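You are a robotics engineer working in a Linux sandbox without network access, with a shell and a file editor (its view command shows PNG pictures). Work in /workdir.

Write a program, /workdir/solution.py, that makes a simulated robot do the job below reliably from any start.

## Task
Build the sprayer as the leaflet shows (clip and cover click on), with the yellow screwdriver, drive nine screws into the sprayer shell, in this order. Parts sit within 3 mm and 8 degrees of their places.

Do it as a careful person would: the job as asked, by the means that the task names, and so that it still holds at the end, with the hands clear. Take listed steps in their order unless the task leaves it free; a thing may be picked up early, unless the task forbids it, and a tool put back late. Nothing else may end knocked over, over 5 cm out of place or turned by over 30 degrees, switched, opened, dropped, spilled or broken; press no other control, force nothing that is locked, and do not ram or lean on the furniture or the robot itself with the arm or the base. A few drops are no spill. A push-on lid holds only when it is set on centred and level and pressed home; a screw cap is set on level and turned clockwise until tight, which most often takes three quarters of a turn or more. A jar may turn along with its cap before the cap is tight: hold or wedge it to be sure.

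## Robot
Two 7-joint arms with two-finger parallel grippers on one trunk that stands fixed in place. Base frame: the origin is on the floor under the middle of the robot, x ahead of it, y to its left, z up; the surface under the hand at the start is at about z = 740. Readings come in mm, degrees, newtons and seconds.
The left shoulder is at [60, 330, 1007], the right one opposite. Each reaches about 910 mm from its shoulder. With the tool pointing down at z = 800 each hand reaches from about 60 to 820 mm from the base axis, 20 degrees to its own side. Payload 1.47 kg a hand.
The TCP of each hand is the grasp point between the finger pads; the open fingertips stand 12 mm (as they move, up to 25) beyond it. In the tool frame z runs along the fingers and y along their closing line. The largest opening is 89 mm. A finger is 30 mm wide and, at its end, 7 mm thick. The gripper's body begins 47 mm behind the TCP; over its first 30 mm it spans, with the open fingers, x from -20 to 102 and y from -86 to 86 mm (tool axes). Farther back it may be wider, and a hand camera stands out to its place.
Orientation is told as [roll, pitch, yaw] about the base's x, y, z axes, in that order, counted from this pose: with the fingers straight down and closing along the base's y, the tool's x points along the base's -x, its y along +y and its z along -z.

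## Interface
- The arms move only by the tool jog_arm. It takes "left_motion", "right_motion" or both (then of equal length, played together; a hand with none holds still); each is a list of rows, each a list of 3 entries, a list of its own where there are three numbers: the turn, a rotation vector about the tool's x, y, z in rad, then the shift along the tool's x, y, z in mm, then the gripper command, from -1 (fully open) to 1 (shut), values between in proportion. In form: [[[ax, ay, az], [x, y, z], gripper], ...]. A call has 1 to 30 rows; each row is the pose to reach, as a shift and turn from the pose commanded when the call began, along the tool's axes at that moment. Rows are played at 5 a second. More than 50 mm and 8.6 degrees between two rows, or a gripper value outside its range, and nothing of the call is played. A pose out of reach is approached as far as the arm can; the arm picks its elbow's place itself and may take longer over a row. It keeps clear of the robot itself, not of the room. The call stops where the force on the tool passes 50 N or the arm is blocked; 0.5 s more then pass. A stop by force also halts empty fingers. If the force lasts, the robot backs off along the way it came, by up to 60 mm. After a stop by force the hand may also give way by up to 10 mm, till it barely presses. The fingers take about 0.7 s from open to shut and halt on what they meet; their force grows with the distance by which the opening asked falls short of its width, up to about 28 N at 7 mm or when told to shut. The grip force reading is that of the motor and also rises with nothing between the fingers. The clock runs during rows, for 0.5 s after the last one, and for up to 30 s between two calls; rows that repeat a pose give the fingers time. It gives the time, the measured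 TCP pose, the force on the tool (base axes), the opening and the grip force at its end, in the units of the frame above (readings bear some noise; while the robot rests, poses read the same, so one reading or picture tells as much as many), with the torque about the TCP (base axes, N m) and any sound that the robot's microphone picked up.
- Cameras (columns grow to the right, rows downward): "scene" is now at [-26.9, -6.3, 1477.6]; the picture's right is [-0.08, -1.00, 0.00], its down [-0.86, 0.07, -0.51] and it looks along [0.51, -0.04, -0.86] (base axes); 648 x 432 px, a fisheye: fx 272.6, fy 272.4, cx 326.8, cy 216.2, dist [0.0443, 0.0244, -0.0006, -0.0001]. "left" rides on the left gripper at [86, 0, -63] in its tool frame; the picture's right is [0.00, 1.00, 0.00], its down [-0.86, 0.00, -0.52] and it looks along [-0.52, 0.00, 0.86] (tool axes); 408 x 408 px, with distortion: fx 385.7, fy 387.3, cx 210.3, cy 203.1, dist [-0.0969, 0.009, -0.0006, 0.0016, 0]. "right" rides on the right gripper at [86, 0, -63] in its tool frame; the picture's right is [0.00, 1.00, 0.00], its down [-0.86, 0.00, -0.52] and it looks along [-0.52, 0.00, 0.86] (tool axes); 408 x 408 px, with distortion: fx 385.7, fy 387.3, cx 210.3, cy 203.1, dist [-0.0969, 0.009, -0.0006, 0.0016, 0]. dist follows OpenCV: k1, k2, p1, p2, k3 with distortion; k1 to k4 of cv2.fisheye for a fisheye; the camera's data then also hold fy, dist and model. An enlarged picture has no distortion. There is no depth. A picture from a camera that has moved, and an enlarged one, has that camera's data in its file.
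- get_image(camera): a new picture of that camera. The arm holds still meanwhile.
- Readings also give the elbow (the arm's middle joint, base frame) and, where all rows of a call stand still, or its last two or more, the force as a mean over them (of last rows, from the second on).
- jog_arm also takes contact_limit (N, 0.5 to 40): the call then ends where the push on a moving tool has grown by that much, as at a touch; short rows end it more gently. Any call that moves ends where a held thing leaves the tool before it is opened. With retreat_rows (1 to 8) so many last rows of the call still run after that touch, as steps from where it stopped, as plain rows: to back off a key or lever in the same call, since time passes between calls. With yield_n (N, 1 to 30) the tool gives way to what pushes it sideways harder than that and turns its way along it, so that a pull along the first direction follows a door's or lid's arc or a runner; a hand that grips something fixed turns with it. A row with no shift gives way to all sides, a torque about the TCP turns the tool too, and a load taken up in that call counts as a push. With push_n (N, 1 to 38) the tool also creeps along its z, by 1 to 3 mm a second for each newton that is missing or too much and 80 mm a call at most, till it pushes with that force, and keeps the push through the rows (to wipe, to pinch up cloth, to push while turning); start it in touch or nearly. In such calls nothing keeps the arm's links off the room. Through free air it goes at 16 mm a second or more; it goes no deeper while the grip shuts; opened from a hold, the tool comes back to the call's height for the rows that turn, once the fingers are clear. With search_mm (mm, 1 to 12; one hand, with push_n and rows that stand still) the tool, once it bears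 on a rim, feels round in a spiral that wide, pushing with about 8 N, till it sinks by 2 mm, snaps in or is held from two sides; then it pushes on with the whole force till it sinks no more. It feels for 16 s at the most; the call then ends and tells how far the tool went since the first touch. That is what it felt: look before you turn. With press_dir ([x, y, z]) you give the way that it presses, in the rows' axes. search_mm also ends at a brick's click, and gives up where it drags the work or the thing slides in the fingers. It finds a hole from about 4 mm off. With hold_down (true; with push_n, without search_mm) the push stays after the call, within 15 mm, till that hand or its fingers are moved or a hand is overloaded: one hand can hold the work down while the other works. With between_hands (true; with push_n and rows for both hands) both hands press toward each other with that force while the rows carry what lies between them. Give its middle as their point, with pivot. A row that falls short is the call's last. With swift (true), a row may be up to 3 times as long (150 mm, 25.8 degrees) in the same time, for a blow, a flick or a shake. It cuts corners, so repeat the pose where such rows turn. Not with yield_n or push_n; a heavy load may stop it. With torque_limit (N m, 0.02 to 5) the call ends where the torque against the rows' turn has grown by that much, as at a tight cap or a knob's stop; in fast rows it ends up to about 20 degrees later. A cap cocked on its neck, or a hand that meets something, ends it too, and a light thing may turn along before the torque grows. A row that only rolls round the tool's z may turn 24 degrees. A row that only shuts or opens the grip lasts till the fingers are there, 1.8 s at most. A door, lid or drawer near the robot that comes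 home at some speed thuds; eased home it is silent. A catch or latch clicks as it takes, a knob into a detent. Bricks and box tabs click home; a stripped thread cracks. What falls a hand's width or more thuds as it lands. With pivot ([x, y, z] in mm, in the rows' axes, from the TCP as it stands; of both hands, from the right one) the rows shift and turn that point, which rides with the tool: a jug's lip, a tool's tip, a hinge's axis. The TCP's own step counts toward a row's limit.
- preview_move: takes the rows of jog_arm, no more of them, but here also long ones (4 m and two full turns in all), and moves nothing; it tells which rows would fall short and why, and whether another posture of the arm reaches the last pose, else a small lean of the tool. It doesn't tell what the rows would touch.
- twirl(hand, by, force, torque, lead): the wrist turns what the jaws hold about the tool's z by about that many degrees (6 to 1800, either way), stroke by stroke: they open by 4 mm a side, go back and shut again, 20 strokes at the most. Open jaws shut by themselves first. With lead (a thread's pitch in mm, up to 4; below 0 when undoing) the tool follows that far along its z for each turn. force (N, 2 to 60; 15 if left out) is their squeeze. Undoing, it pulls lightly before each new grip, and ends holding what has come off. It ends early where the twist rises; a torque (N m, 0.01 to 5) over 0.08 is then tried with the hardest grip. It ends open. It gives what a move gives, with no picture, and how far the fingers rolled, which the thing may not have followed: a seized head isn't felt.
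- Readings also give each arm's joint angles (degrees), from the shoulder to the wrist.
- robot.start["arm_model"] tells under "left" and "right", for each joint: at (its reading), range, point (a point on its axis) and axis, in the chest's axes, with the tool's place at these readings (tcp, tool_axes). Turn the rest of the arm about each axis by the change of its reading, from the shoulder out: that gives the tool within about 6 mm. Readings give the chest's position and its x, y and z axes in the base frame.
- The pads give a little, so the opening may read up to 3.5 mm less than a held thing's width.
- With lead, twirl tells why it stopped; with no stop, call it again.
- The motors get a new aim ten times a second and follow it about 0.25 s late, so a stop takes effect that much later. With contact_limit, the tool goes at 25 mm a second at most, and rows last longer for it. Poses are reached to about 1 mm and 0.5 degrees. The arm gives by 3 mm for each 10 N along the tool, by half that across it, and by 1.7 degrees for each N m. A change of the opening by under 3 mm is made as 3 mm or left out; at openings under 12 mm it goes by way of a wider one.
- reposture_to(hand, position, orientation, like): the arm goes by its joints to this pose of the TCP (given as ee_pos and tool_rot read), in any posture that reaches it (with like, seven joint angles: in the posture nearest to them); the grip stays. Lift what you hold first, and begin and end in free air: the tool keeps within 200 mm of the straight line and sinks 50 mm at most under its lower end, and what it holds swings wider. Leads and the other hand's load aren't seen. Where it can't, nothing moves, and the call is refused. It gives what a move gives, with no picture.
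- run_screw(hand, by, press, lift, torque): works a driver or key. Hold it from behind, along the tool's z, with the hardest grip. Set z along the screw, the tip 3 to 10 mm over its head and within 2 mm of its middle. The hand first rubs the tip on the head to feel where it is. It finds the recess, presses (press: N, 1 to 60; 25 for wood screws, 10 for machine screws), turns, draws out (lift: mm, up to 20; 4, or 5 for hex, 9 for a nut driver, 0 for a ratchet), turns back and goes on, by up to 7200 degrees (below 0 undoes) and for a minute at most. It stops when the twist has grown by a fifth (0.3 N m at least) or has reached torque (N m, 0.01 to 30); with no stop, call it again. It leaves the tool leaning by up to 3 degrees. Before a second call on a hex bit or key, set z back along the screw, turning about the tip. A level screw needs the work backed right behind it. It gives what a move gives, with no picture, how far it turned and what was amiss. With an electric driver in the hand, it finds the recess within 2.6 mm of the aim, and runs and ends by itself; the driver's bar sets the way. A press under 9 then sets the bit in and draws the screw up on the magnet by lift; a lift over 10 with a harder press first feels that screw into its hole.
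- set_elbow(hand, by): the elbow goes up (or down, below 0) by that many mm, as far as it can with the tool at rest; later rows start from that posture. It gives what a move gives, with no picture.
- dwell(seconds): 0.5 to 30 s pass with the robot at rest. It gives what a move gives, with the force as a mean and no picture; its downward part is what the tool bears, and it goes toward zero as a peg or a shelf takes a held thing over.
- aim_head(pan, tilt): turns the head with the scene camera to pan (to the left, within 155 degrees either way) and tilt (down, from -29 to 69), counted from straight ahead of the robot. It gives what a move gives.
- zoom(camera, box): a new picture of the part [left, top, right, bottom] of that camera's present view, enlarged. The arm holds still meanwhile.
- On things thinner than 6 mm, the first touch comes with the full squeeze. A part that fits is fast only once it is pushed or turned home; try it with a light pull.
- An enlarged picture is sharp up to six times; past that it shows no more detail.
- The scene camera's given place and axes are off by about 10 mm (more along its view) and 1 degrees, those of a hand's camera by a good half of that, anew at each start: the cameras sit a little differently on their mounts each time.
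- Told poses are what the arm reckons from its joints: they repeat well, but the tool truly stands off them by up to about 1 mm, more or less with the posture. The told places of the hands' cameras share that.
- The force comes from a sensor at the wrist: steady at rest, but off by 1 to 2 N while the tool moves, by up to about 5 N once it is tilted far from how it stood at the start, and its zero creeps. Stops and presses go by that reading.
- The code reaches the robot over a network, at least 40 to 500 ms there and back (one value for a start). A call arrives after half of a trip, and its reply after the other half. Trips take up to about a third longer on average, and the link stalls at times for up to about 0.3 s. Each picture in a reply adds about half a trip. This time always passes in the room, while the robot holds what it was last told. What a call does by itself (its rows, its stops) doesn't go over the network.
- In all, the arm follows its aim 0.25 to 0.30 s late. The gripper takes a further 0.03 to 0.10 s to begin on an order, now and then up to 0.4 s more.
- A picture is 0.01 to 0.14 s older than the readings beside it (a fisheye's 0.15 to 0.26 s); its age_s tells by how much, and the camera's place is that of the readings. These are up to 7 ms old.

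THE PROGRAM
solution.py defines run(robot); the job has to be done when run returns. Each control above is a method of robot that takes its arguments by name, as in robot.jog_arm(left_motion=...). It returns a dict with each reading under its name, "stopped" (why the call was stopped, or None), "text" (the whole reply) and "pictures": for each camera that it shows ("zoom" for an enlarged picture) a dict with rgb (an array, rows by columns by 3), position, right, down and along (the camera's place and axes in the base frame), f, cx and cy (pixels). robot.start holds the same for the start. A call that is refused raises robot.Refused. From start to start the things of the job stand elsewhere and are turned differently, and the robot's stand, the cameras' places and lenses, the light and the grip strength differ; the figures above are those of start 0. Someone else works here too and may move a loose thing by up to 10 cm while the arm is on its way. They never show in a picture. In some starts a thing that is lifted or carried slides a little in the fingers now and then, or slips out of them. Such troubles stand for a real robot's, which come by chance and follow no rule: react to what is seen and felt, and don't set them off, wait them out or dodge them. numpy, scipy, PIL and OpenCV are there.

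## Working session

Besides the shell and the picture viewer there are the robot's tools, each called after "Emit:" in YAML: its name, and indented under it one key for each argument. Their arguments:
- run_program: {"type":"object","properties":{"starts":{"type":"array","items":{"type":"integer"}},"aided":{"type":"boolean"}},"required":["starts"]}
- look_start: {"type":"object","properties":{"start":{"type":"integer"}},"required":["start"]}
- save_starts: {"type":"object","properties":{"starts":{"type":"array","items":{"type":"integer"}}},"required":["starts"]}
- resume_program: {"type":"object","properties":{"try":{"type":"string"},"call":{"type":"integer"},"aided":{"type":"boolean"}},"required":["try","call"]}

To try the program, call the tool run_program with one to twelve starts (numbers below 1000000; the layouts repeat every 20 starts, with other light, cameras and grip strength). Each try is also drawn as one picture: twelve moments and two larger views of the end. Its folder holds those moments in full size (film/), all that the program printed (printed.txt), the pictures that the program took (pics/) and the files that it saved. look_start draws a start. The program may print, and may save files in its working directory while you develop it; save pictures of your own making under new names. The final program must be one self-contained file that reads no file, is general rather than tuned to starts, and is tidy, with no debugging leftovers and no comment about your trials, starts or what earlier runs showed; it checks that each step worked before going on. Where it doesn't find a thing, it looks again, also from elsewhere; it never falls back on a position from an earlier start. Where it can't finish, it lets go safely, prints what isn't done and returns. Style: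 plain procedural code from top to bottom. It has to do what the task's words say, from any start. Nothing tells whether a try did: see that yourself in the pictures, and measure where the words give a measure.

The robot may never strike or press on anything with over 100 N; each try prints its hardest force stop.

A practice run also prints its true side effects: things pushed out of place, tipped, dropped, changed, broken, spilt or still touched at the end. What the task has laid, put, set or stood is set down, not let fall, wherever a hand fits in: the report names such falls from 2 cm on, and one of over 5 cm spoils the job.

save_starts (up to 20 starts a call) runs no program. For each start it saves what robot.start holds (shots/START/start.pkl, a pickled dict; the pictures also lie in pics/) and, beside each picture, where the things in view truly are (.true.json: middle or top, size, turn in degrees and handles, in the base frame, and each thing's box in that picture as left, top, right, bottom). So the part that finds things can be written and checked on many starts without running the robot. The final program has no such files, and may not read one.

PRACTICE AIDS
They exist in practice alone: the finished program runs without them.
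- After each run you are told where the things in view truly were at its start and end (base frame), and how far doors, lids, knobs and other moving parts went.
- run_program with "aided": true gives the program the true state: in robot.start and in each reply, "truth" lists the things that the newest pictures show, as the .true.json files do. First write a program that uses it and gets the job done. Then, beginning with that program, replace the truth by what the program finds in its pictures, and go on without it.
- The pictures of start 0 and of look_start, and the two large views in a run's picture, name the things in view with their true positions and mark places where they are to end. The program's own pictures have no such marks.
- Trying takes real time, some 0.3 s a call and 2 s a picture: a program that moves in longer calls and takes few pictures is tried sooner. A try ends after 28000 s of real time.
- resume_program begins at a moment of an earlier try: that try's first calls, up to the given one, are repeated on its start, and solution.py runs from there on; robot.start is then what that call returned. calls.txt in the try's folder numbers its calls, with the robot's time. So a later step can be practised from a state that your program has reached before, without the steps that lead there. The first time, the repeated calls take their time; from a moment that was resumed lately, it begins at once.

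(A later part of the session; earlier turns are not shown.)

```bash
        fits = [merit_of(name, pose, views, (8, 8, 15, 6, 6, 4), WIDE) for _, pose in ranked(tries)[:8]]
    return ranked(fits)[0]


def tumbled_fit(name, views, point, reach):
    """The merit and the pose of a thing that may lie anyhow near a point."""
    turns = [turn(vector) for vector in Rotation.random(700, 0).as_rotvec()]
    found = distinct(name, search_in_depth(name, views, point, reach, [shift(point) @ pose for pose in turns]), 14)
    fits = []
    for _, pose in found:
        close = [pose] + [pose @ turn(0.13 * rotation_vector(step)) for step in turns[:40]]
        pose = search_in_depth(name, views, pose[:3, 3], 0.2 * span(name), close)[0][1]
        fits.append(merit_of(name, pose, views, (15, 15, 15, 6, 6, 6), WIDE))
    return ranked(fits + [merit_of(name, pose, views, (8, 8, 8, 4, 4, 4), WIDE[1:]) for _, pose in ranked(fits)[:3]])[0]


''')
sub(p,'''def cover_places(views):
    """Where the pattern of the cover's wells shows in the pictures from the head."""''','''def cover_places(views, tolerance):
    """Where the pattern of the cover's wells shows in pictures from one place."""''')
sub(p,'WELLS, 5.0)','WELLS, tolerance)')
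sub(p,'yield from cover_places(views)','yield from cover_places(views, 5)')
sub(p,'''sorted(doubtful, key=lambda pair: -pair[0])[:3]''','''ranked(doubtful)[:3]''')
p='src/40_fit.py'
sub(p,'''def refine(pieces, pose, views, freedom, others=(), reaches=(3, 2, 1.4, 1, 0.7, 0.7), axes''','''WIDE = np.array([4, 3, 2, 1.4, 1, 0.7, 0.7])


def refine(pieces, pose, views, freedom, others=(), reaches=WIDE[1:], axes''')

p='src/60_plan.py'
sub(p,'''        touch, bulge, area = contact_map(pieces, axis, width)''','''        by_edges = name in SLABS and width > 5
        touch, bulge, area = contact_map(SLABS[name] if by_edges else pieces, axis, width)''')
sub(p,'''np.abs(sideways) / 25)[good])''','''np.abs(sideways) / 25 + 2 * by_edges)[good])''')
sub(p,'''(np.abs(tips[:, 2, 1]) < 0.35)''','''(np.abs(tips[:, 2, 1]) < 0.7)''')
sub(p,'''(lean / 60) ** 2 + lean / 150 + 0.3 * drop''','''(lean / 60) ** 2 + lean / 150 + 2 * np.abs(tips[:, 2, 1]) + 0.3 * drop''')
cut(p,'def fouls(','def holds_for','')
sub(p,'''            if not (name in HANDLES and fouls(name, hold, opened(family["width"], 5))):
                options.append(''','''            options.append(''')
cut(p,'def relay(','def plan(','''def stops_for(name):
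    """Yields groups of poses, alike but for their yaw, in which a thing can be left to be grasped anew."""
    if name in SLABS and "board" in state["things"]:
        for lie in (UPRIGHT, ON_REAR, ON_FRONT) if name == "green" else (UPRIGHT, ON_LEFT, ON_RIGHT):
            spot = apply(state["things"]["board"], CRADLES[name])
            yield [resting(name, state["things"]["board"] @ turn(Z, yaw) @ lie, spot, TABLE + 8) for yaw in (0, 180)]
    for spot in free_spots(name, 4):
        for lie in LIES[name][name in SLABS:]:
            yield [resting(name, turn(Z, yaw) @ lie, spot, TABLE) for yaw in range(0, 360, 30)]


def relay(name, start, memory):
    """The best carry to a stop from which a thing gets into its seat, or at least lies better."""
    best = None
    for count, stops in enumerate(stops_for(name)):
        if count >= len(LIES[name]) and best is not None and best["cost"] < 14:
            break
        there, onward = holds_for(name, [(start, False), (stops[0], True)], memory), into_seat(name, stops[0], memory)
        for stop in stops:
            first = cheapest(name, there, start, stop) if max(gap(start, stop)) > 25 else None
            if first is not None:
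                second = cheapest(name, onward, stop)
                cost = first["cost"] + (second["cost"] if second else 20 - 3 * stop[2, 2] + 9 * (stop[2, :3] @ start[2, :3] > 0.9))
                if best is None or cost < best["cost"]:
                    best = dict(first, cost=cost)
    return best


''')
sub('src/45_search.py','''    return shift(point[0], point[1], level - apply(lie, corners_of(SHAPES[name]))[:, 2].min()) @ lie''',
'''    return shift(np.array([point[0], point[1], level - (corners_of(SHAPES[name]) @ lie[2, :3]).min()]) - lie[:3, 3]) @ lie''')
cut(p,'def driver_grasps(',None,'''def driver_grasps(start, home):
    """The side grasps that have room on the driver as it lies, with their costs. It is round, so the hand may roll about it."""
    grid = np.array(np.meshgrid(np.arange(-56, 21, 6.0), np.arange(-10, 26, 5.0), [6, 9, 13], [0, -10, 10, -20, 20])).reshape(4, -1).T
    holds, rolls = np.array([driver_hold(*row[:3]) for row in grid]), np.array([turn(X, roll) for roll in grid[:, 3]])
    costs = np.abs(grid - [-20, 20, 13, 0]) @ [0.03, 0.01, 0.08, 0.03]
    for pose in (start, home):
        chart = widened(heights(pose[:3, 3], 130, 0.5, ["driver"]), 1.5)
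        free = clearance(chart, pose @ rolls @ holds @ shift(0, 0, tip_reach(34)), finger_points(34, 41)) > 1
        costs += np.where(free, room_costs("driver", pose @ rolls @ holds), np.inf)
    return [{"cost": costs[k], "hold": holds[k], "lean": grid[k, 1], "start": start @ rolls[k], "goal": home @ rolls[k],
             "width": 34, "drop": 0, "final": False} for k in np.nonzero(np.isfinite(costs))[0]]


def plan_driver(start, home, upright):
    """A grasp with which an arm gets the driver home, and before that upright into every well if that is asked; or None."""
    options, best = driver_grasps(start, home), None
    for hand in HANDS if options else ():
        by_lean = {lean: upright_cost(hand, driver_hold(-20, lean, 10))[0] if upright else 0 for lean in {each["lean"] for each in options}}
        costs = [each["cost"] + by_lean[each["lean"]] for each in options] + sum(
            reach_costs(hand, np.array([each[end] @ each["hold"] for each in options])) for end in ("start", "goal")) / 2
        for k in np.argsort(costs)[:min(np.isfinite(costs).sum(), 5)]:
            cost, yaw = upright_cost(hand, options[k]["hold"]) if upright else (0, 0)
            cost += costs[k] - by_lean[options[k]["lean"]]
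            if cost < (np.inf if best is None else best["cost"]):
                best = dict(options[k], cost=cost, hand=hand, yaw=yaw)
    return best
''')
E
cat > src/70_steps.py <<'E'


# ---------------------------------------------------------------- looking closely

def close_view(hand, name, point):
    return keep(look(hand, point, span(name) * 1.25 + 36), name)


def viewpoints(hand, point, distance, tilts):
    """Tool poses from which the hand's camera looks at a point, the camera's poses, and their costs."""
    poses = np.array([viewpoint(hand, point, distance + extra, yaw, tilt)
                      for extra in (0, 90) for tilt in tilts for yaw in range(0, 360, 20)])
    ease = postures(hand, poses)[1]
    room = headroom(poses, np.vstack([body_points(89), finger_points(20, 89)[::9] + [0, 0, 25]]))
    sights = poses @ state[hand]["mount"]
    far = np.linalg.norm(sights[:, :3, 3] - point, axis=1) / distance
    return poses, sights, np.where((ease > 0.05) & (room > 10), 3 * (far - 1) + (1 - ease) ** 2, np.inf)


def best_pair(hand, poses, sights, costs):
    """Two of the viewpoints with a good angle between them and little turning of the wrist: their cost and their indices."""
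    apart = np.degrees(np.arccos(np.clip(sights[:, :3, 2] @ sights[:, :3, 2].T, -1, 1)))
    roll = postures(hand, poses)[0][:, 6]
    pairs = (costs + np.abs(roll - reading(hand, "joint angles")[6]) / 500)[:, None] + costs + np.abs(roll[:, None] - roll) / 500
    pairs += 5 * ramp(apart, 55, 0)
    return pairs.min(), list(np.unravel_index(pairs.argmin(), pairs.shape))


def visit(point, distance, hand=None):
    """Takes a camera to two sides of a point in turn and yields its hand: the given one if it gets there well."""
    options = {}
    for each in HANDS:
        poses, sights, costs = viewpoints(each, point, distance, (31, 15, 0, -12, -24))
        cost, pair = best_pair(each, poses, sights, costs + ramp(sights[:, 2, 2], -0.7, -0.5))
        options[each] = cost, poses[pair]
    hand = min(HANDS, key=lambda each: options[each][0] - 2 * (each == hand))
    if not np.isfinite(options[hand][0]):
        raise Trouble("no camera can get near the place")
    park(other(hand))
    for place in options[hand][1]:
        travel(hand, place)
        yield hand


def views_of(name, point, hand=None):
    return [close_view(each, name, point) for each in visit(point, max(200, 1.45 * span(name)), hand)]


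def look_down(point, distance, field):
    """A picture of a point from straight above, or from as near to that as a hand gets."""
    options = []
    for hand in HANDS:
        poses, sights, costs = viewpoints(hand, point, distance, (31, 15, 0))
        costs += np.abs(postures(hand, poses)[0][:, 6] - reading(hand, "joint angles")[6]) / 200 + 20 * np.hypot(*sights[:, :2, 2].T)
        options.append((costs.min() + gap(tool(hand), shift(point))[0] / 300, hand, poses[costs.argmin()]))
    cost, hand, pose = min(options, key=lambda option: option[0])
    if not np.isfinite(cost):
        raise Trouble("no camera can get above the place")
    park(other(hand))
    set_opening(hand, 89)
    travel(hand, pose)
    return keep(look(hand, point, field), "down")


def settle(name, pose, views, freedom=(4, 4, 8, 4, 4, 2)):
    """Fits a thing that is near the given pose. Returns the merit, 2 at the very best, and the pose."""
    if name == "cover":
        pose, count = fit_wells(pose, views, np.array(freedom, float))
        return min(count / (2.5 * len(views)), 2), pose
    return merit_of(name, pose, views, freedom, WIDE[1:])


def grounded(name, pose):
    """The pose with the thing set exactly on the bench or in its cradle, where it is within the error of the pictures from there."""
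    for lie in LIES[name]:
        flat = shift(pose[:3, 3]) @ swing(pose[:3, :3] @ lie[2, :3], Z) @ shift(-pose[:3, 3]) @ pose
        flat = resting(name, flat, pose[:3, 3], support_level(pose[:3, 3]) + 2 * (name in state["cradled"]))
        if gap(flat, pose)[0] < 1.1 and gap(flat, pose)[1] < 2.5:
            return flat
    return pose


def fit_near(name, believed, views):
    """The merit and the pose of a thing that lies about where it is believed to, but perhaps quite differently."""
    point, reach = believed[:3, 3], max(15, 0.25 * span(name))
    fits = [settle(name, believed, views)]
    if name == "cover":
        fits += [settle(name, raised(believed, up), views, (15, 15, 8, 15, 15, 15)) for up in (0, 25, 50) if fits[0][0] < 2]
        return ranked(fits)[0]
    fits.append(settle(name, search(name, views[0], point, 10, [believed], neighbours(name, believed))[0][1], views))
    if name not in state["cradled"] and (name != "driver" or ranked(fits)[0][0] < 1.4):
        fits.append(best_fit(name, views, point, reach, LIES[name]))
    if ranked(fits)[0][0] < (1.3 if name in state["cradled"] else 1.65):
        merit, pose = tumbled_fit(name, views, point, reach + 5)
        say("   tumbled", merit, "against", ranked(fits)[0][0])
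        fits.append((merit - 0.05, pose))
    return ranked(fits)[0]


def inspect(name):
    """Finds out exactly how a thing lies, where it is believed to be or close by. Returns whether it is there."""
    for _ in range(2):
        believed = state["things"][name]
        views = views_of(name, believed[:3, 3])
        merit, pose = fit_near(name, believed, views)
        say("inspect", name, views[0]["camera"], merit, pose[:3, 3], ypr_(pose), "moved", np.array(gap(believed, pose)), "ground", np.array(gap(pose, grounded(name, pose))), truth_of(name))
        views[0]["fit"], views[0]["believed"], views[0]["things"], views[0]["truth"] = pose, believed, dict(state["things"]), TRUTH.get(NAMES.get(name))
        if merit > 0.9:
            state["things"][name] = grounded(name, pose)
        if merit < 0.9 or gap(believed, pose)[0] < 10:
            break
    return merit > 1.1


def places_about(name, near):
    """Rough poses of a thing that was lost at a point, from a look straight down."""
    view, chart = look_down(near * [1, 1, 0] + [0, 0, TABLE], 380, 400), widened(heights(near, 260, 2), 4)
    if name == "cover":
        return cover_places([view], 9)
    points = [point for point, _ in colour_spots(name, [view]) if height_at(chart, point) < TABLE + 75][:6]
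    points = [on_level(view, project(view, point), min(height_at(chart, point), TABLE + 40) + 5) for point in points]
    say("  spots", name, np.array(points), "near", near)
    return [shift(point) for point in sorted(points, key=lambda point: np.linalg.norm((point - near)[:2]) > 50 + span(name))]


def guesses(name, near):
    """Yields poses at which to look for a thing: about where it last was, then all over the bench."""
    for _ in range(2):
        if near is not None:
            yield from places_about(name, near)
        yield from places_of(name, survey(), near)


def locate(name):
    """Makes sure how a thing lies, wherever it has got to."""
    things = state["things"]
    if name in things and inspect(name):
        return
    if name in state["cradled"]:
        before = things.get(name)
        take_stock()
        if name in things and (before is None or gap(before, things[name])[0] > 5) and inspect(name):
            return
        state["cradled"].discard(name)
    if name in things:
        state["lost"][name] = things.pop(name)[:3, 3]
    for pose in guesses(name, state["lost"].get(name)):
        things[name] = pose
        if inspect(name):
            return
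        del things[name]
    raise Trouble(f"the {name} was not found")


def refit_shell(hand=None):
    """The shell has some play in its nest: finds out again just where it is."""
    pose = state["things"]["shell"]
    sightings = [sight_bosses(look_at_bosses(each, pose), pose) for each in visit(pose[:3, 3], 280, hand)]
    if all(sightings):
        state["things"]["shell"] = adjust(sightings[0][0][0]["camera"], sightings, pose, [1e-4, 1e-4, 0.02, 3, 3, 0.01], 1e-3)
    say(" refit shell", [len(s) for s in sightings], state["things"]["shell"][:3, 3] - pose[:3, 3], gap(pose, state["things"]["shell"])[1])


# ---------------------------------------------------------------- the load between the fingers

def load_pose(hand):
    return tool(hand) @ inverse(state[hand]["load"]["hold"])


def holds_on(hand):
    width = state[hand]["load"]["width"]
    return reading(hand, "gripper_width") > width - min(4, 0.6 * width)


def check_grip(hand):
    if not holds_on(hand):
        raise Trouble(f"the {state[hand]['load']['name']} has slipped out of the fingers")


def held_as(hand, name, pose):
    """The hold on a thing that lay at the pose, once the pads have centred it and laid themselves flat on it."""
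    hold = inverse(pose) @ tool(hand)
    axis = max((axis for axis, _ in GRIPS[name]), key=lambda axis: abs(axis @ hold[:3, 1]))
    middle = np.array(HANDLES[name][1]) if name in HANDLES else np.zeros(3)
    tips = apply(hold, [0, 0, 20])
    hold = shift(tips) @ swing(hold[:3, 1], axis * np.sign(axis @ hold[:3, 1])) @ shift(-tips) @ hold
    return shift(axis * (axis @ (middle - tips))) @ hold


def glance(hand):
    """Fits the load in the hand's own camera. Returns by how many mm it has moved there since the last glance."""
    load = state[hand]["load"]
    shape, before = SHAPES[load["name"]], load.get("seen", inverse(load["hold"]))
    view = close_view(hand, load["name"], apply(tool(hand), before[:3, 3]))
    fitted, share = refine(shape, tool(hand) @ before, [view], np.array([1, 5, 1, 2, 0.5, 2]), axes=tool(hand))
    pixels = [project(view, apply(pose, corners_of(shape))) for pose in (tool(hand) @ before, fitted)]
    moved = np.linalg.norm(pixels[1] - pixels[0], axis=1).max() / scale_at(view, fitted[:3, 3])
    say("   glance", load["name"], "moved", moved, "share", share, load.get("share"), (inverse(tool(hand)) @ fitted)[:3, 3] - before[:3, 3], "w", reading(hand, "gripper_width"))
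    view["fit"], view["hold"] = fitted, load["hold"]
    lost_sight = share < load.get("share", 0.85) - 0.25
    load.update(seen=inverse(tool(hand)) @ fitted, share=share)
    return np.inf if lost_sight else moved


def arm_balls(pose, elbow):
    """Balls about a gripper, its camera and its forearm, as rows of middle and radius."""
    middles = np.vstack([apply(pose, [[0, 0, 0], [0, 0, -60], [90, 0, -80], [0, 0, -130], [0, 0, -210]]),
                         np.linspace(apply(pose, [0, 0, -290]), elbow, 5)])
    return np.column_stack([middles, [50, 75, 35, 65, 60] + [65] * 5])


def watch_views(hand, points, field):
    """Pictures of points of a hand's load from two sides, by the other hand; none where that can't get near."""
    watcher, shape, pose = other(hand), SHAPES[state[hand]["load"]["name"]], load_pose(hand)
    poses, sights, costs = viewpoints(watcher, points.mean(0), max(230, 1.2 * field), (0, -12, -24, -36))
    corners = apply(pose, corners_of(shape))
    busy = np.vstack([arm_balls(tool(hand), reading(hand, "elbow")), np.column_stack([corners, np.full(len(corners), 15)])])
    hiders = gripper_at(tool(hand), reading(hand, "gripper_width")) + [(shape, pose)] * (state[hand]["load"]["name"] == "driver")
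    elbow = np.array(state["arm_model"][watcher]["point"][0]) + state["chest"] + [60, 0, 280]
    for k in np.nonzero(np.isfinite(costs))[0]:
        balls = np.vstack([arm_balls(blend(poses[k], parking(watcher), share), elbow) for share in (0, 0.15, 0.3, 0.5)])
        apart = (np.linalg.norm(balls[:, None, :3] - busy[:, :3], axis=2) - balls[:, 3:] - busy[:, 3]).min()
        hidden = np.mean(cast(hiders, sights[k, :3, 3], points - sights[k, :3, 3])[0] < 0.985)
        costs[k] += np.inf if apart < 20 or hidden > 0.8 else ramp(apart, 70, 20) + 4 * hidden
    set_opening(watcher, 89)
    views = {}
    for _ in range(12):
        cost, pair = best_pair(watcher, poses, sights, costs)
        waiting = [k for k in pair if k not in views]
        if not np.isfinite(cost) or not waiting:
            break
        way = clear_way_to(watcher, poses[waiting[0]])
        if way is None or play(watcher, way):
            say("   watcher blocked", way is None)
            costs[waiting[0]] = np.inf
        else:
            views[waiting[0]] = keep(look(watcher, points.mean(0), field), "watch " + state[hand]["load"]["name"])
        park(watcher)
    say("   watch cost", cost, len(views))
    return list(views.values())


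def measure_hold(hand):
    """Lets the other hand's camera measure how the load is held, and corrects the hold where it has slid."""
    load = state[hand]["load"]
    name, pose = load["name"], load_pose(hand)
    shape = SHAPES[name]
    points = np.outer([NOSE, 80, 70, 60], X) if name == "driver" else WELLS if name == "cover" else corners_of(shape)
    views = watch_views(hand, apply(pose, points), 120 if name == "driver" else span(name) * 1.25 + 30)
    check_grip(hand)
    if not views:
        return
    starts = [tool(hand) @ shift(x, 0, 15 + z) @ turn(Y, angle) @ shift(0, 0, -15) @ inverse(load["hold"]) for x, z, angle in (
        (0, 0, 0), (0, 4, 0), (4, 0, 0), (-4, 0, 0), *((0, 0, side * angle * 30 / span(name)) for angle in (12, 24) for side in (-1, 1)))]
    if name == "cover":
        fits = [(fitted, count / 8) for fitted, count in (fit_wells(start, views, np.full(6, 4.0)) for start in starts)]
    else:
        fits = [refine(shape, start, views, np.array([2, 12, 2, 5, 1.5, 5]), axes=tool(hand)) for start in starts]
    fitted, share = max(fits, key=lambda pair: pair[1] - 0.005 * sum(gap(pair[0], pose)))
    slid = np.linalg.norm(apply(fitted, points) - apply(pose, points), axis=1).mean()
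    say("   watch", name, share, "slid", slid, (apply(fitted, points[0] * (name == "driver")) - apply(pose, points[0] * (name == "driver"))) @ tool(hand)[:3, :3], np.degrees(rotation_vector(inverse(tool(hand)) @ fitted @ load["hold"])), np.array([s for _, s in fits]), truth_of(name), pose[:3, 3], fitted[:3, 3])
    if share > 0.6:
        load["hold"] = inverse(blend(pose, fitted, np.interp(slid, [0.8, 2], [0.3, 1]))) @ tool(hand)


# ---------------------------------------------------------------- picking and placing

def lower(hand, goal, limit, step=5):
    """Lets the hand down towards a goal until something pushes back. Returns how far above the goal it stays."""
    stop = move(hand, goal, step=step, contact_limit=limit)
    say("   lower", limit, bool(stop), "off", tool(hand)[:3, 3] - goal[:3, 3], "F", reading(hand, "wrist_force"))
    return tool(hand)[2, 3] - goal[2, 3]


def lift(hand, by):
    if move(hand, raised(state[hand]["aim"], by), step=15) not in (None, "fell short"):
        raise Trouble(f"the {hand} hand was stopped as it rose")


def pick(name, carry):
    hand, hold, pose = carry["hand"], carry["hold"], state["things"][name]
    park(other(hand))
    set_opening(hand, opened(carry["width"], 3.5))
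    travel(hand, raised(pose @ hold, 90 if name == "cover" else 40))
    view = close_view(hand, name, pose[:3, 3])
    merit, seen = settle(name, pose, [view], (0.01, 0.01, 1, 2, 2, 0.01))
    seen = shift(seen[:3, 3] - pose[:3, 3]) @ pose
    say("  hover", merit, seen[:3, 3] - pose[:3, 3], gap(seen, pose)[1])
    if merit < 0.7 or gap(seen, pose)[0] > 2.5:
        raise Trouble(f"the {name} has moved")
    home_in(hand, raised(seen @ hold, 20))
    extra = 4 * (name in SLABS and carry["width"] > 5)
    if lower(hand, raised(seen @ hold, -extra), 5) > 1.7 + extra:
        raise Trouble(f"the fingers met something beside the {name}")
    width = set_opening(hand, 0)
    say("  width", width, carry["width"], reading(hand, "grip_force"), reading(hand, "wrist_force"))
    if not carry["width"] - min(2.5, 0.6 * carry["width"]) < width < carry["width"] + 1.5:
        raise Trouble(f"the fingers missed the {name}")
    state[hand]["load"] = {"name": name, "hold": held_as(hand, name, seen), "width": carry["width"], "from": seen}
    state[hand]["load"]["sure"] = name not in HANDLES and glance(hand) < 1.8
    del state["things"][name]
    state["cradled"].discard(name)
    lift(hand, 25)


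def release(hand):
    load = state[hand]["load"]
    state["things"][load["name"]] = load_pose(hand)
    state[hand]["load"] = None
    set_opening(hand, opened(load["width"], 2.5))
    lift(hand, 40)


# Where to aim, try by try, with something that has to find its way in.
AROUND = [np.zeros(3)] * 2 + [radius * np.array([np.cos(angle), np.sin(angle), 0])
                              for radius in (0.9, 1.8) for angle in np.radians([0, 180, 60, 240, 120, 300])]


def place(hand, goal, snug, drop=0):
    """Sets the load down at a goal. Where that is snug and the load lands on an edge, measures the hold and feels around."""
    load = state[hand]["load"]
    name = load["name"]
    for attempt, offset in enumerate(AROUND):
        if attempt in (0, 1, 8):
            travel(hand, raised(goal @ load["hold"], 40))
            check_grip(hand)
            if attempt or name == "cover" or glance(hand) > 1.1 or not load["sure"]:
                measure_hold(hand)
        target = shift(offset) @ raised(goal @ load["hold"], drop)
        home_in(hand, raised(target, 24))
        below = 3 if snug else 10
        high = lower(hand, raised(target, -below), 7 if snug and name not in HANDLES else 3.5) - below
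        check_grip(hand)
        say("   placed", name, attempt, high, load_pose(hand)[:3, 3] - goal[:3, 3])
        if high < (3 if name in PRESS_POINTS else 1.6) or attempt > 1 and not snug:
            release(hand)
            return
        lift(hand, 24 - high)
    raise Trouble(f"the {name} does not go down into its place")


def let_go(hand):
    """Frees a hand of its load: puts it back where it came from, or failing that sets it down where it is."""
    load = state[hand]["load"]
    try:
        play(hand, [state[hand]["aim"]] * 2)
        check_grip(hand)
        place(hand, load["from"], False)
    except Trouble as trouble:
        say("  let go:", trouble)
        if state[hand]["load"] and holds_on(hand):
            lower(hand, raised(state[hand]["aim"], TABLE - load_pose(hand)[2, 3]), 4)
            release(hand)
        elif state[hand]["load"]:
            state["lost"][load["name"]] = load_pose(hand)[:3, 3]
            state[hand]["load"] = None


def recover():
    """Gets both hands empty and clear after a step has gone wrong."""
    for hand in sorted(HANDS, key=lambda hand: bool(state[hand]["load"])):
        if state[hand]["load"]:
            let_go(hand)
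        if state[hand]["grip"] == 1:
            set_opening(hand, opened(float(reading(hand, "gripper_width")), 2.5))
        rise(hand, 30)
        park(hand)


def press(name, point, force):
    """Presses straight down on a point of a thing with shut fingers."""
    target = apply(state["things"][name], point)
    poses = np.array([shift(target) @ pointing_down(yaw) @ shift(0, 0, -tip_reach(0)) for yaw in range(0, 360, 30)])
    costs = np.array([reach_costs(hand, poses) + room_costs(name, poses) for hand in HANDS])
    side, k = np.unravel_index(costs.argmin(), costs.shape)
    hand = HANDS[side]
    park(other(hand))
    set_opening(hand, 0)
    travel(hand, raised(poses[k], 20))
    home_in(hand, raised(poses[k], 10))
    say("   touch", lower(hand, raised(poses[k], -5), 4) - 5)
    say("   pressed", lower(hand, raised(poses[k], -20), force, 1) - 20)
    lift(hand, 40)


def click_on(name):
    """Presses a part until its catch is heard."""
    for force, point in zip((30, 38, 38), PRESS_POINTS[name]):
        if "snap" not in state["heard"]:
            press(name, point, force)
    if "snap" not in state["heard"]:
        raise Trouble(f"the {name} does not click")


def sits(name, hand=None):
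    """Looks whether a part is in its seat. Where it shows beside that, its pose is noted."""
    seat = min(seats_of(name), key=lambda seat: gap(seat, state["things"][name])[1])
    views = views_of(name, seat[:3, 3], hand)
    merit, pose = settle(name, seat, views, (4, 4, 4, 3, 3, 3))
    distance, angle = gap(seat, pose)
    say(" seated", name, views[0]["camera"], merit, apply(inverse(state["things"]["shell"]), pose[:3, 3]) - SEATS[name], ypr_(inverse(seat) @ pose))
    there = merit > 1 and distance < 2.5 and angle < 7
    state["things"][name] = seat if there or merit <= 1 else pose
    return there


def persist(step, *arguments):
    """Repeats a step until it says that it is done, getting the hands clear whenever it runs into trouble."""
    last = None
    for _ in range(10):
        try:
            if step(*arguments):
                return
        except (Trouble, state["robot"].Refused) as trouble:
            say("TROUBLE", trouble, state["reply"]["t"])
            last = trouble
            recover()
    raise Trouble(last or "it did not come out right")


def fit_part(name):
    """Takes a part one carry further. Returns whether it is then in its seat."""
    locate(name)
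    if not any(gap(seat, state["things"][name])[0] < 2.5 and gap(seat, state["things"][name])[1] < 6 for seat in seats_of(name)):
        carry = plan(name)
        hand = carry["hand"]
        say(" plan", name, hand, carry["final"], carry["cost"], carry["width"], carry["drop"], "hold", carry["hold"][:3, 3], carry["hold"][:3, 2],
            "tool z", (state["things"][name] @ carry["hold"])[:3, 2], "goal", carry["goal"][:3, 3], carry["goal"][2, :3])
        pick(name, carry)
        state["heard"] = ""
        place(hand, carry["goal"], carry["final"] or name in SLABS, carry["drop"])
        if not carry["final"] or not sits(name, hand):
            return False
    if name in PRESS_POINTS:
        click_on(name)
        return sits(name)
    return True


# ---------------------------------------------------------------- the screws

def has_screw(well):
    """Looks straight down a well: a screw's head shows as a disc in a dark ring, an empty well darkens to its middle."""
    mouth = apply(state["things"]["cover"], WELLS[well])
    view = look_down(mouth, 180, 25)
    view["mouth"] = mouth
    spots = find_wells(view, mouth)
    if not len(spots):
        raise Trouble("a well of the cover was not made out")
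    middle = spots[np.linalg.norm(spots - project(view, mouth), axis=1).argmin()]
    rows, columns = np.indices(view["rgb"].shape[:2])
    image, contrasts = grey(view), []
    for across in np.arange(-0.6, 0.61, 0.2):
        for down in np.arange(-0.6, 0.61, 0.2):
            out = np.hypot((columns - middle[0]) / scale_at(view, mouth) - across, (rows - middle[1]) / scale_at(view, mouth) - down)
            contrasts.append(1 - image[(out > 2.5) & (out < 2.75)].mean() / image[(out > 1.6) & (out < 2.1)].mean())
    say("  screw contrast", well, max(contrasts))
    return max(contrasts) > 0.2


def drive_screw(hand, well, yaw):
    """Finds a well with the driver's nose and pushes until the screw is in."""
    load = state[hand]["load"]
    for attempt, offset in enumerate(AROUND):
        if attempt in (0, 1, 8):
            travel(hand, over_well(well, yaw, 15) @ load["hold"])
            check_grip(hand)
            if attempt or not load["sure"] or glance(hand) > 2:
                measure_hold(hand)
                glance(hand)
                load["sure"] = True
        mouth = shift(1.4 * offset) @ over_well(well, yaw, 0) @ load["hold"]
        home_in(hand, raised(mouth, 5))
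        depth = 14 - lower(hand, raised(mouth, -14), 4, 3)
        check_grip(hand)
        say("  well", well, attempt, "depth", depth)
        if depth > 5.5:
            play(hand, [state[hand]["aim"]] * 9, push_n=12, press_dir=(-tool(hand)[2, :3]).tolist())
            say("  pushed", tool(hand)[:3, 3] - mouth[:3, 3], reading(hand, "wrist_force"))
            lift(hand, 32)
            load["hold"] = inverse(over_well(well, yaw, 0)) @ mouth
            return
        lift(hand, 7)
    raise Trouble("the driver does not find its way into a well")


def level_over_cover(hand, yaw):
    """Brings the driver level over the cover if the arm can, so that it is upright only well away from the bench's edge."""
    pose = shift(apply(state["things"]["cover"], [0, 20, 45])) @ turn(Z, yaw) @ state[hand]["load"]["hold"]
    say("  level", way_to(hand, pose) is not None)
    if postures(hand, pose)[1][0] > 0.1 and way_to(hand, pose) is not None:
        travel(hand, pose)


def drive_screws():
    """Drives the screws that are still missing and lays the driver back. Returns whether there was nothing left to do."""
    wells = [well for well in WELL_ORDER if not has_screw(well)]
    locate("driver")
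    start = state["things"]["driver"]
    home = state.setdefault("home", start)
    if not wells and gap(start, home)[0] < 25 and gap(start, home)[1] < 15:
        return True
    carry = plan_driver(start, home, bool(wells))
    if carry is None:
        wells, carry = [], plan_driver(start, home, False)
    if carry is None:
        raise Trouble("there is no way to grasp the driver")
    hand = carry["hand"]
    state["things"]["driver"] = carry["start"]
    say(" plan driver", hand, carry["cost"], carry["yaw"], carry["hold"][:3, 3], carry["hold"][:3, 2])
    pick("driver", carry)
    if wells:
        level_over_cover(hand, carry["yaw"])
        for well in wells:
            drive_screw(hand, well, carry["yaw"])
        level_over_cover(hand, carry["yaw"])
    place(hand, carry["goal"], False)
    state["things"]["driver"] = home
    return False
E
cat > src/dev.py <<'E'


import pickle, time
LOG = []
OUT = open('out.txt', 'w', buffering=1)
NAMES={'motor':'pump motor','head':'pump head','clip':'orange motor clip','filter':'line filter','green':'green circuit board','jet':'brass jet','lamp':'blue lamp board','black':'black contact','red':'red contact','cell':'sprayer cell','switch':'teal micro switch','driver':'yellow screwdriver','cover':'sprayer cover','shell':'sprayer shell'}
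def say(*a):
    print(*[np.round(x, 2).tolist() if isinstance(x, (np.ndarray, float, np.floating)) else x for x in a], file=OUT)
def keep(view, tag):
    for t in state["reply"].get('truth') or []: TRUTH[t['name']] = t
    view['tag'] = tag; LOG.append(view); return view
def dump():
    pickle.dump(LOG, open('log.pkl', 'wb'))
def keep_state():
    LOG.append({'tag': 'state', 'state': {k: v for k, v in state.items() if k not in ('robot', 'grasps')}})
TRUTH = {}
def truth_of(name):
    t = TRUTH.get(NAMES.get(name))
    return ("TRUE", t.get("centre"), t.get("yaw"), t.get("tilt")) if t else ""
def ypr_(p): return Rotation.from_matrix(p[:3,:3]).as_euler('ZYX',degrees=True)
COUNT, KEYS = [0], set()
CHAOS = {"calls": 0}
def checkpoint(tag):
    say("CHECKPOINT", tag, COUNT[0], state["reply"]["t"])
    pickle.dump({k: v for k, v in state.items() if k not in ('robot', 'grasps')}, open('cp_%s.pkl' % tag, 'wb'))
def restore(robot, path):
    state.update(pickle.load(open(path, 'rb')), robot=robot, grasps={})
def job(robot, resume=None):
    try:
        if resume:
            restore(robot, resume)
        else:
            begin(robot)
            calibrate()
            take_stock()
        for name in SEATS:
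            if name in state["done"]: continue
            checkpoint(name)
            say("=====", name, state["reply"]["t"], time.process_time())
            if name == "cover":
                for part in list(state["done"]):
                    if not sits(part):
                        say("RECHECK", part)
                        persist(fit_part, part)
            if name in ("filter", "cover"):
                refit_shell("right")
            persist(fit_part, name)
            state["done"].append(name)
        checkpoint("screws")
        persist(drive_screws)
        for h in HANDS: park(h)
        say("DONE", state["reply"]["t"], time.process_time())
    except Trouble as trouble:
        import traceback
        say("FAILED", trouble, traceback.format_exc())
    finally:
        keep_state(); dump()
E
sed -i '/CHAOS\["calls"\]/d' src/10_base.py
cat > /tmp/main.py <<'E'
def run(robot):
    job(robot)
E
cat >> tools/lib.py <<'E'
TRUTH={}
def truth_of(n): return ""
E
tools/build.sh; python3 -m pyflakes solution.py 2>/dev/null | head
```

```text
built
```

```bash
cd /workdir && ls && wc -l src/* && cat /tmp/main.py
```

```text
__pycache__
kin0.py
lib0.py
pics
runs
shots
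solution.py
src
start0
tools
   424 src/10_base.py
    72 src/12_solids.py
   108 src/15_models.py
    27 src/20_holes.py
   128 src/30_calibrate.py
   151 src/40_fit.py
   135 src/45_search.py
   249 src/50_bench.py
   229 src/60_plan.py
   519 src/70_steps.py
    57 src/dev.py
  2099 total
def run(robot):
    job(robot)
```

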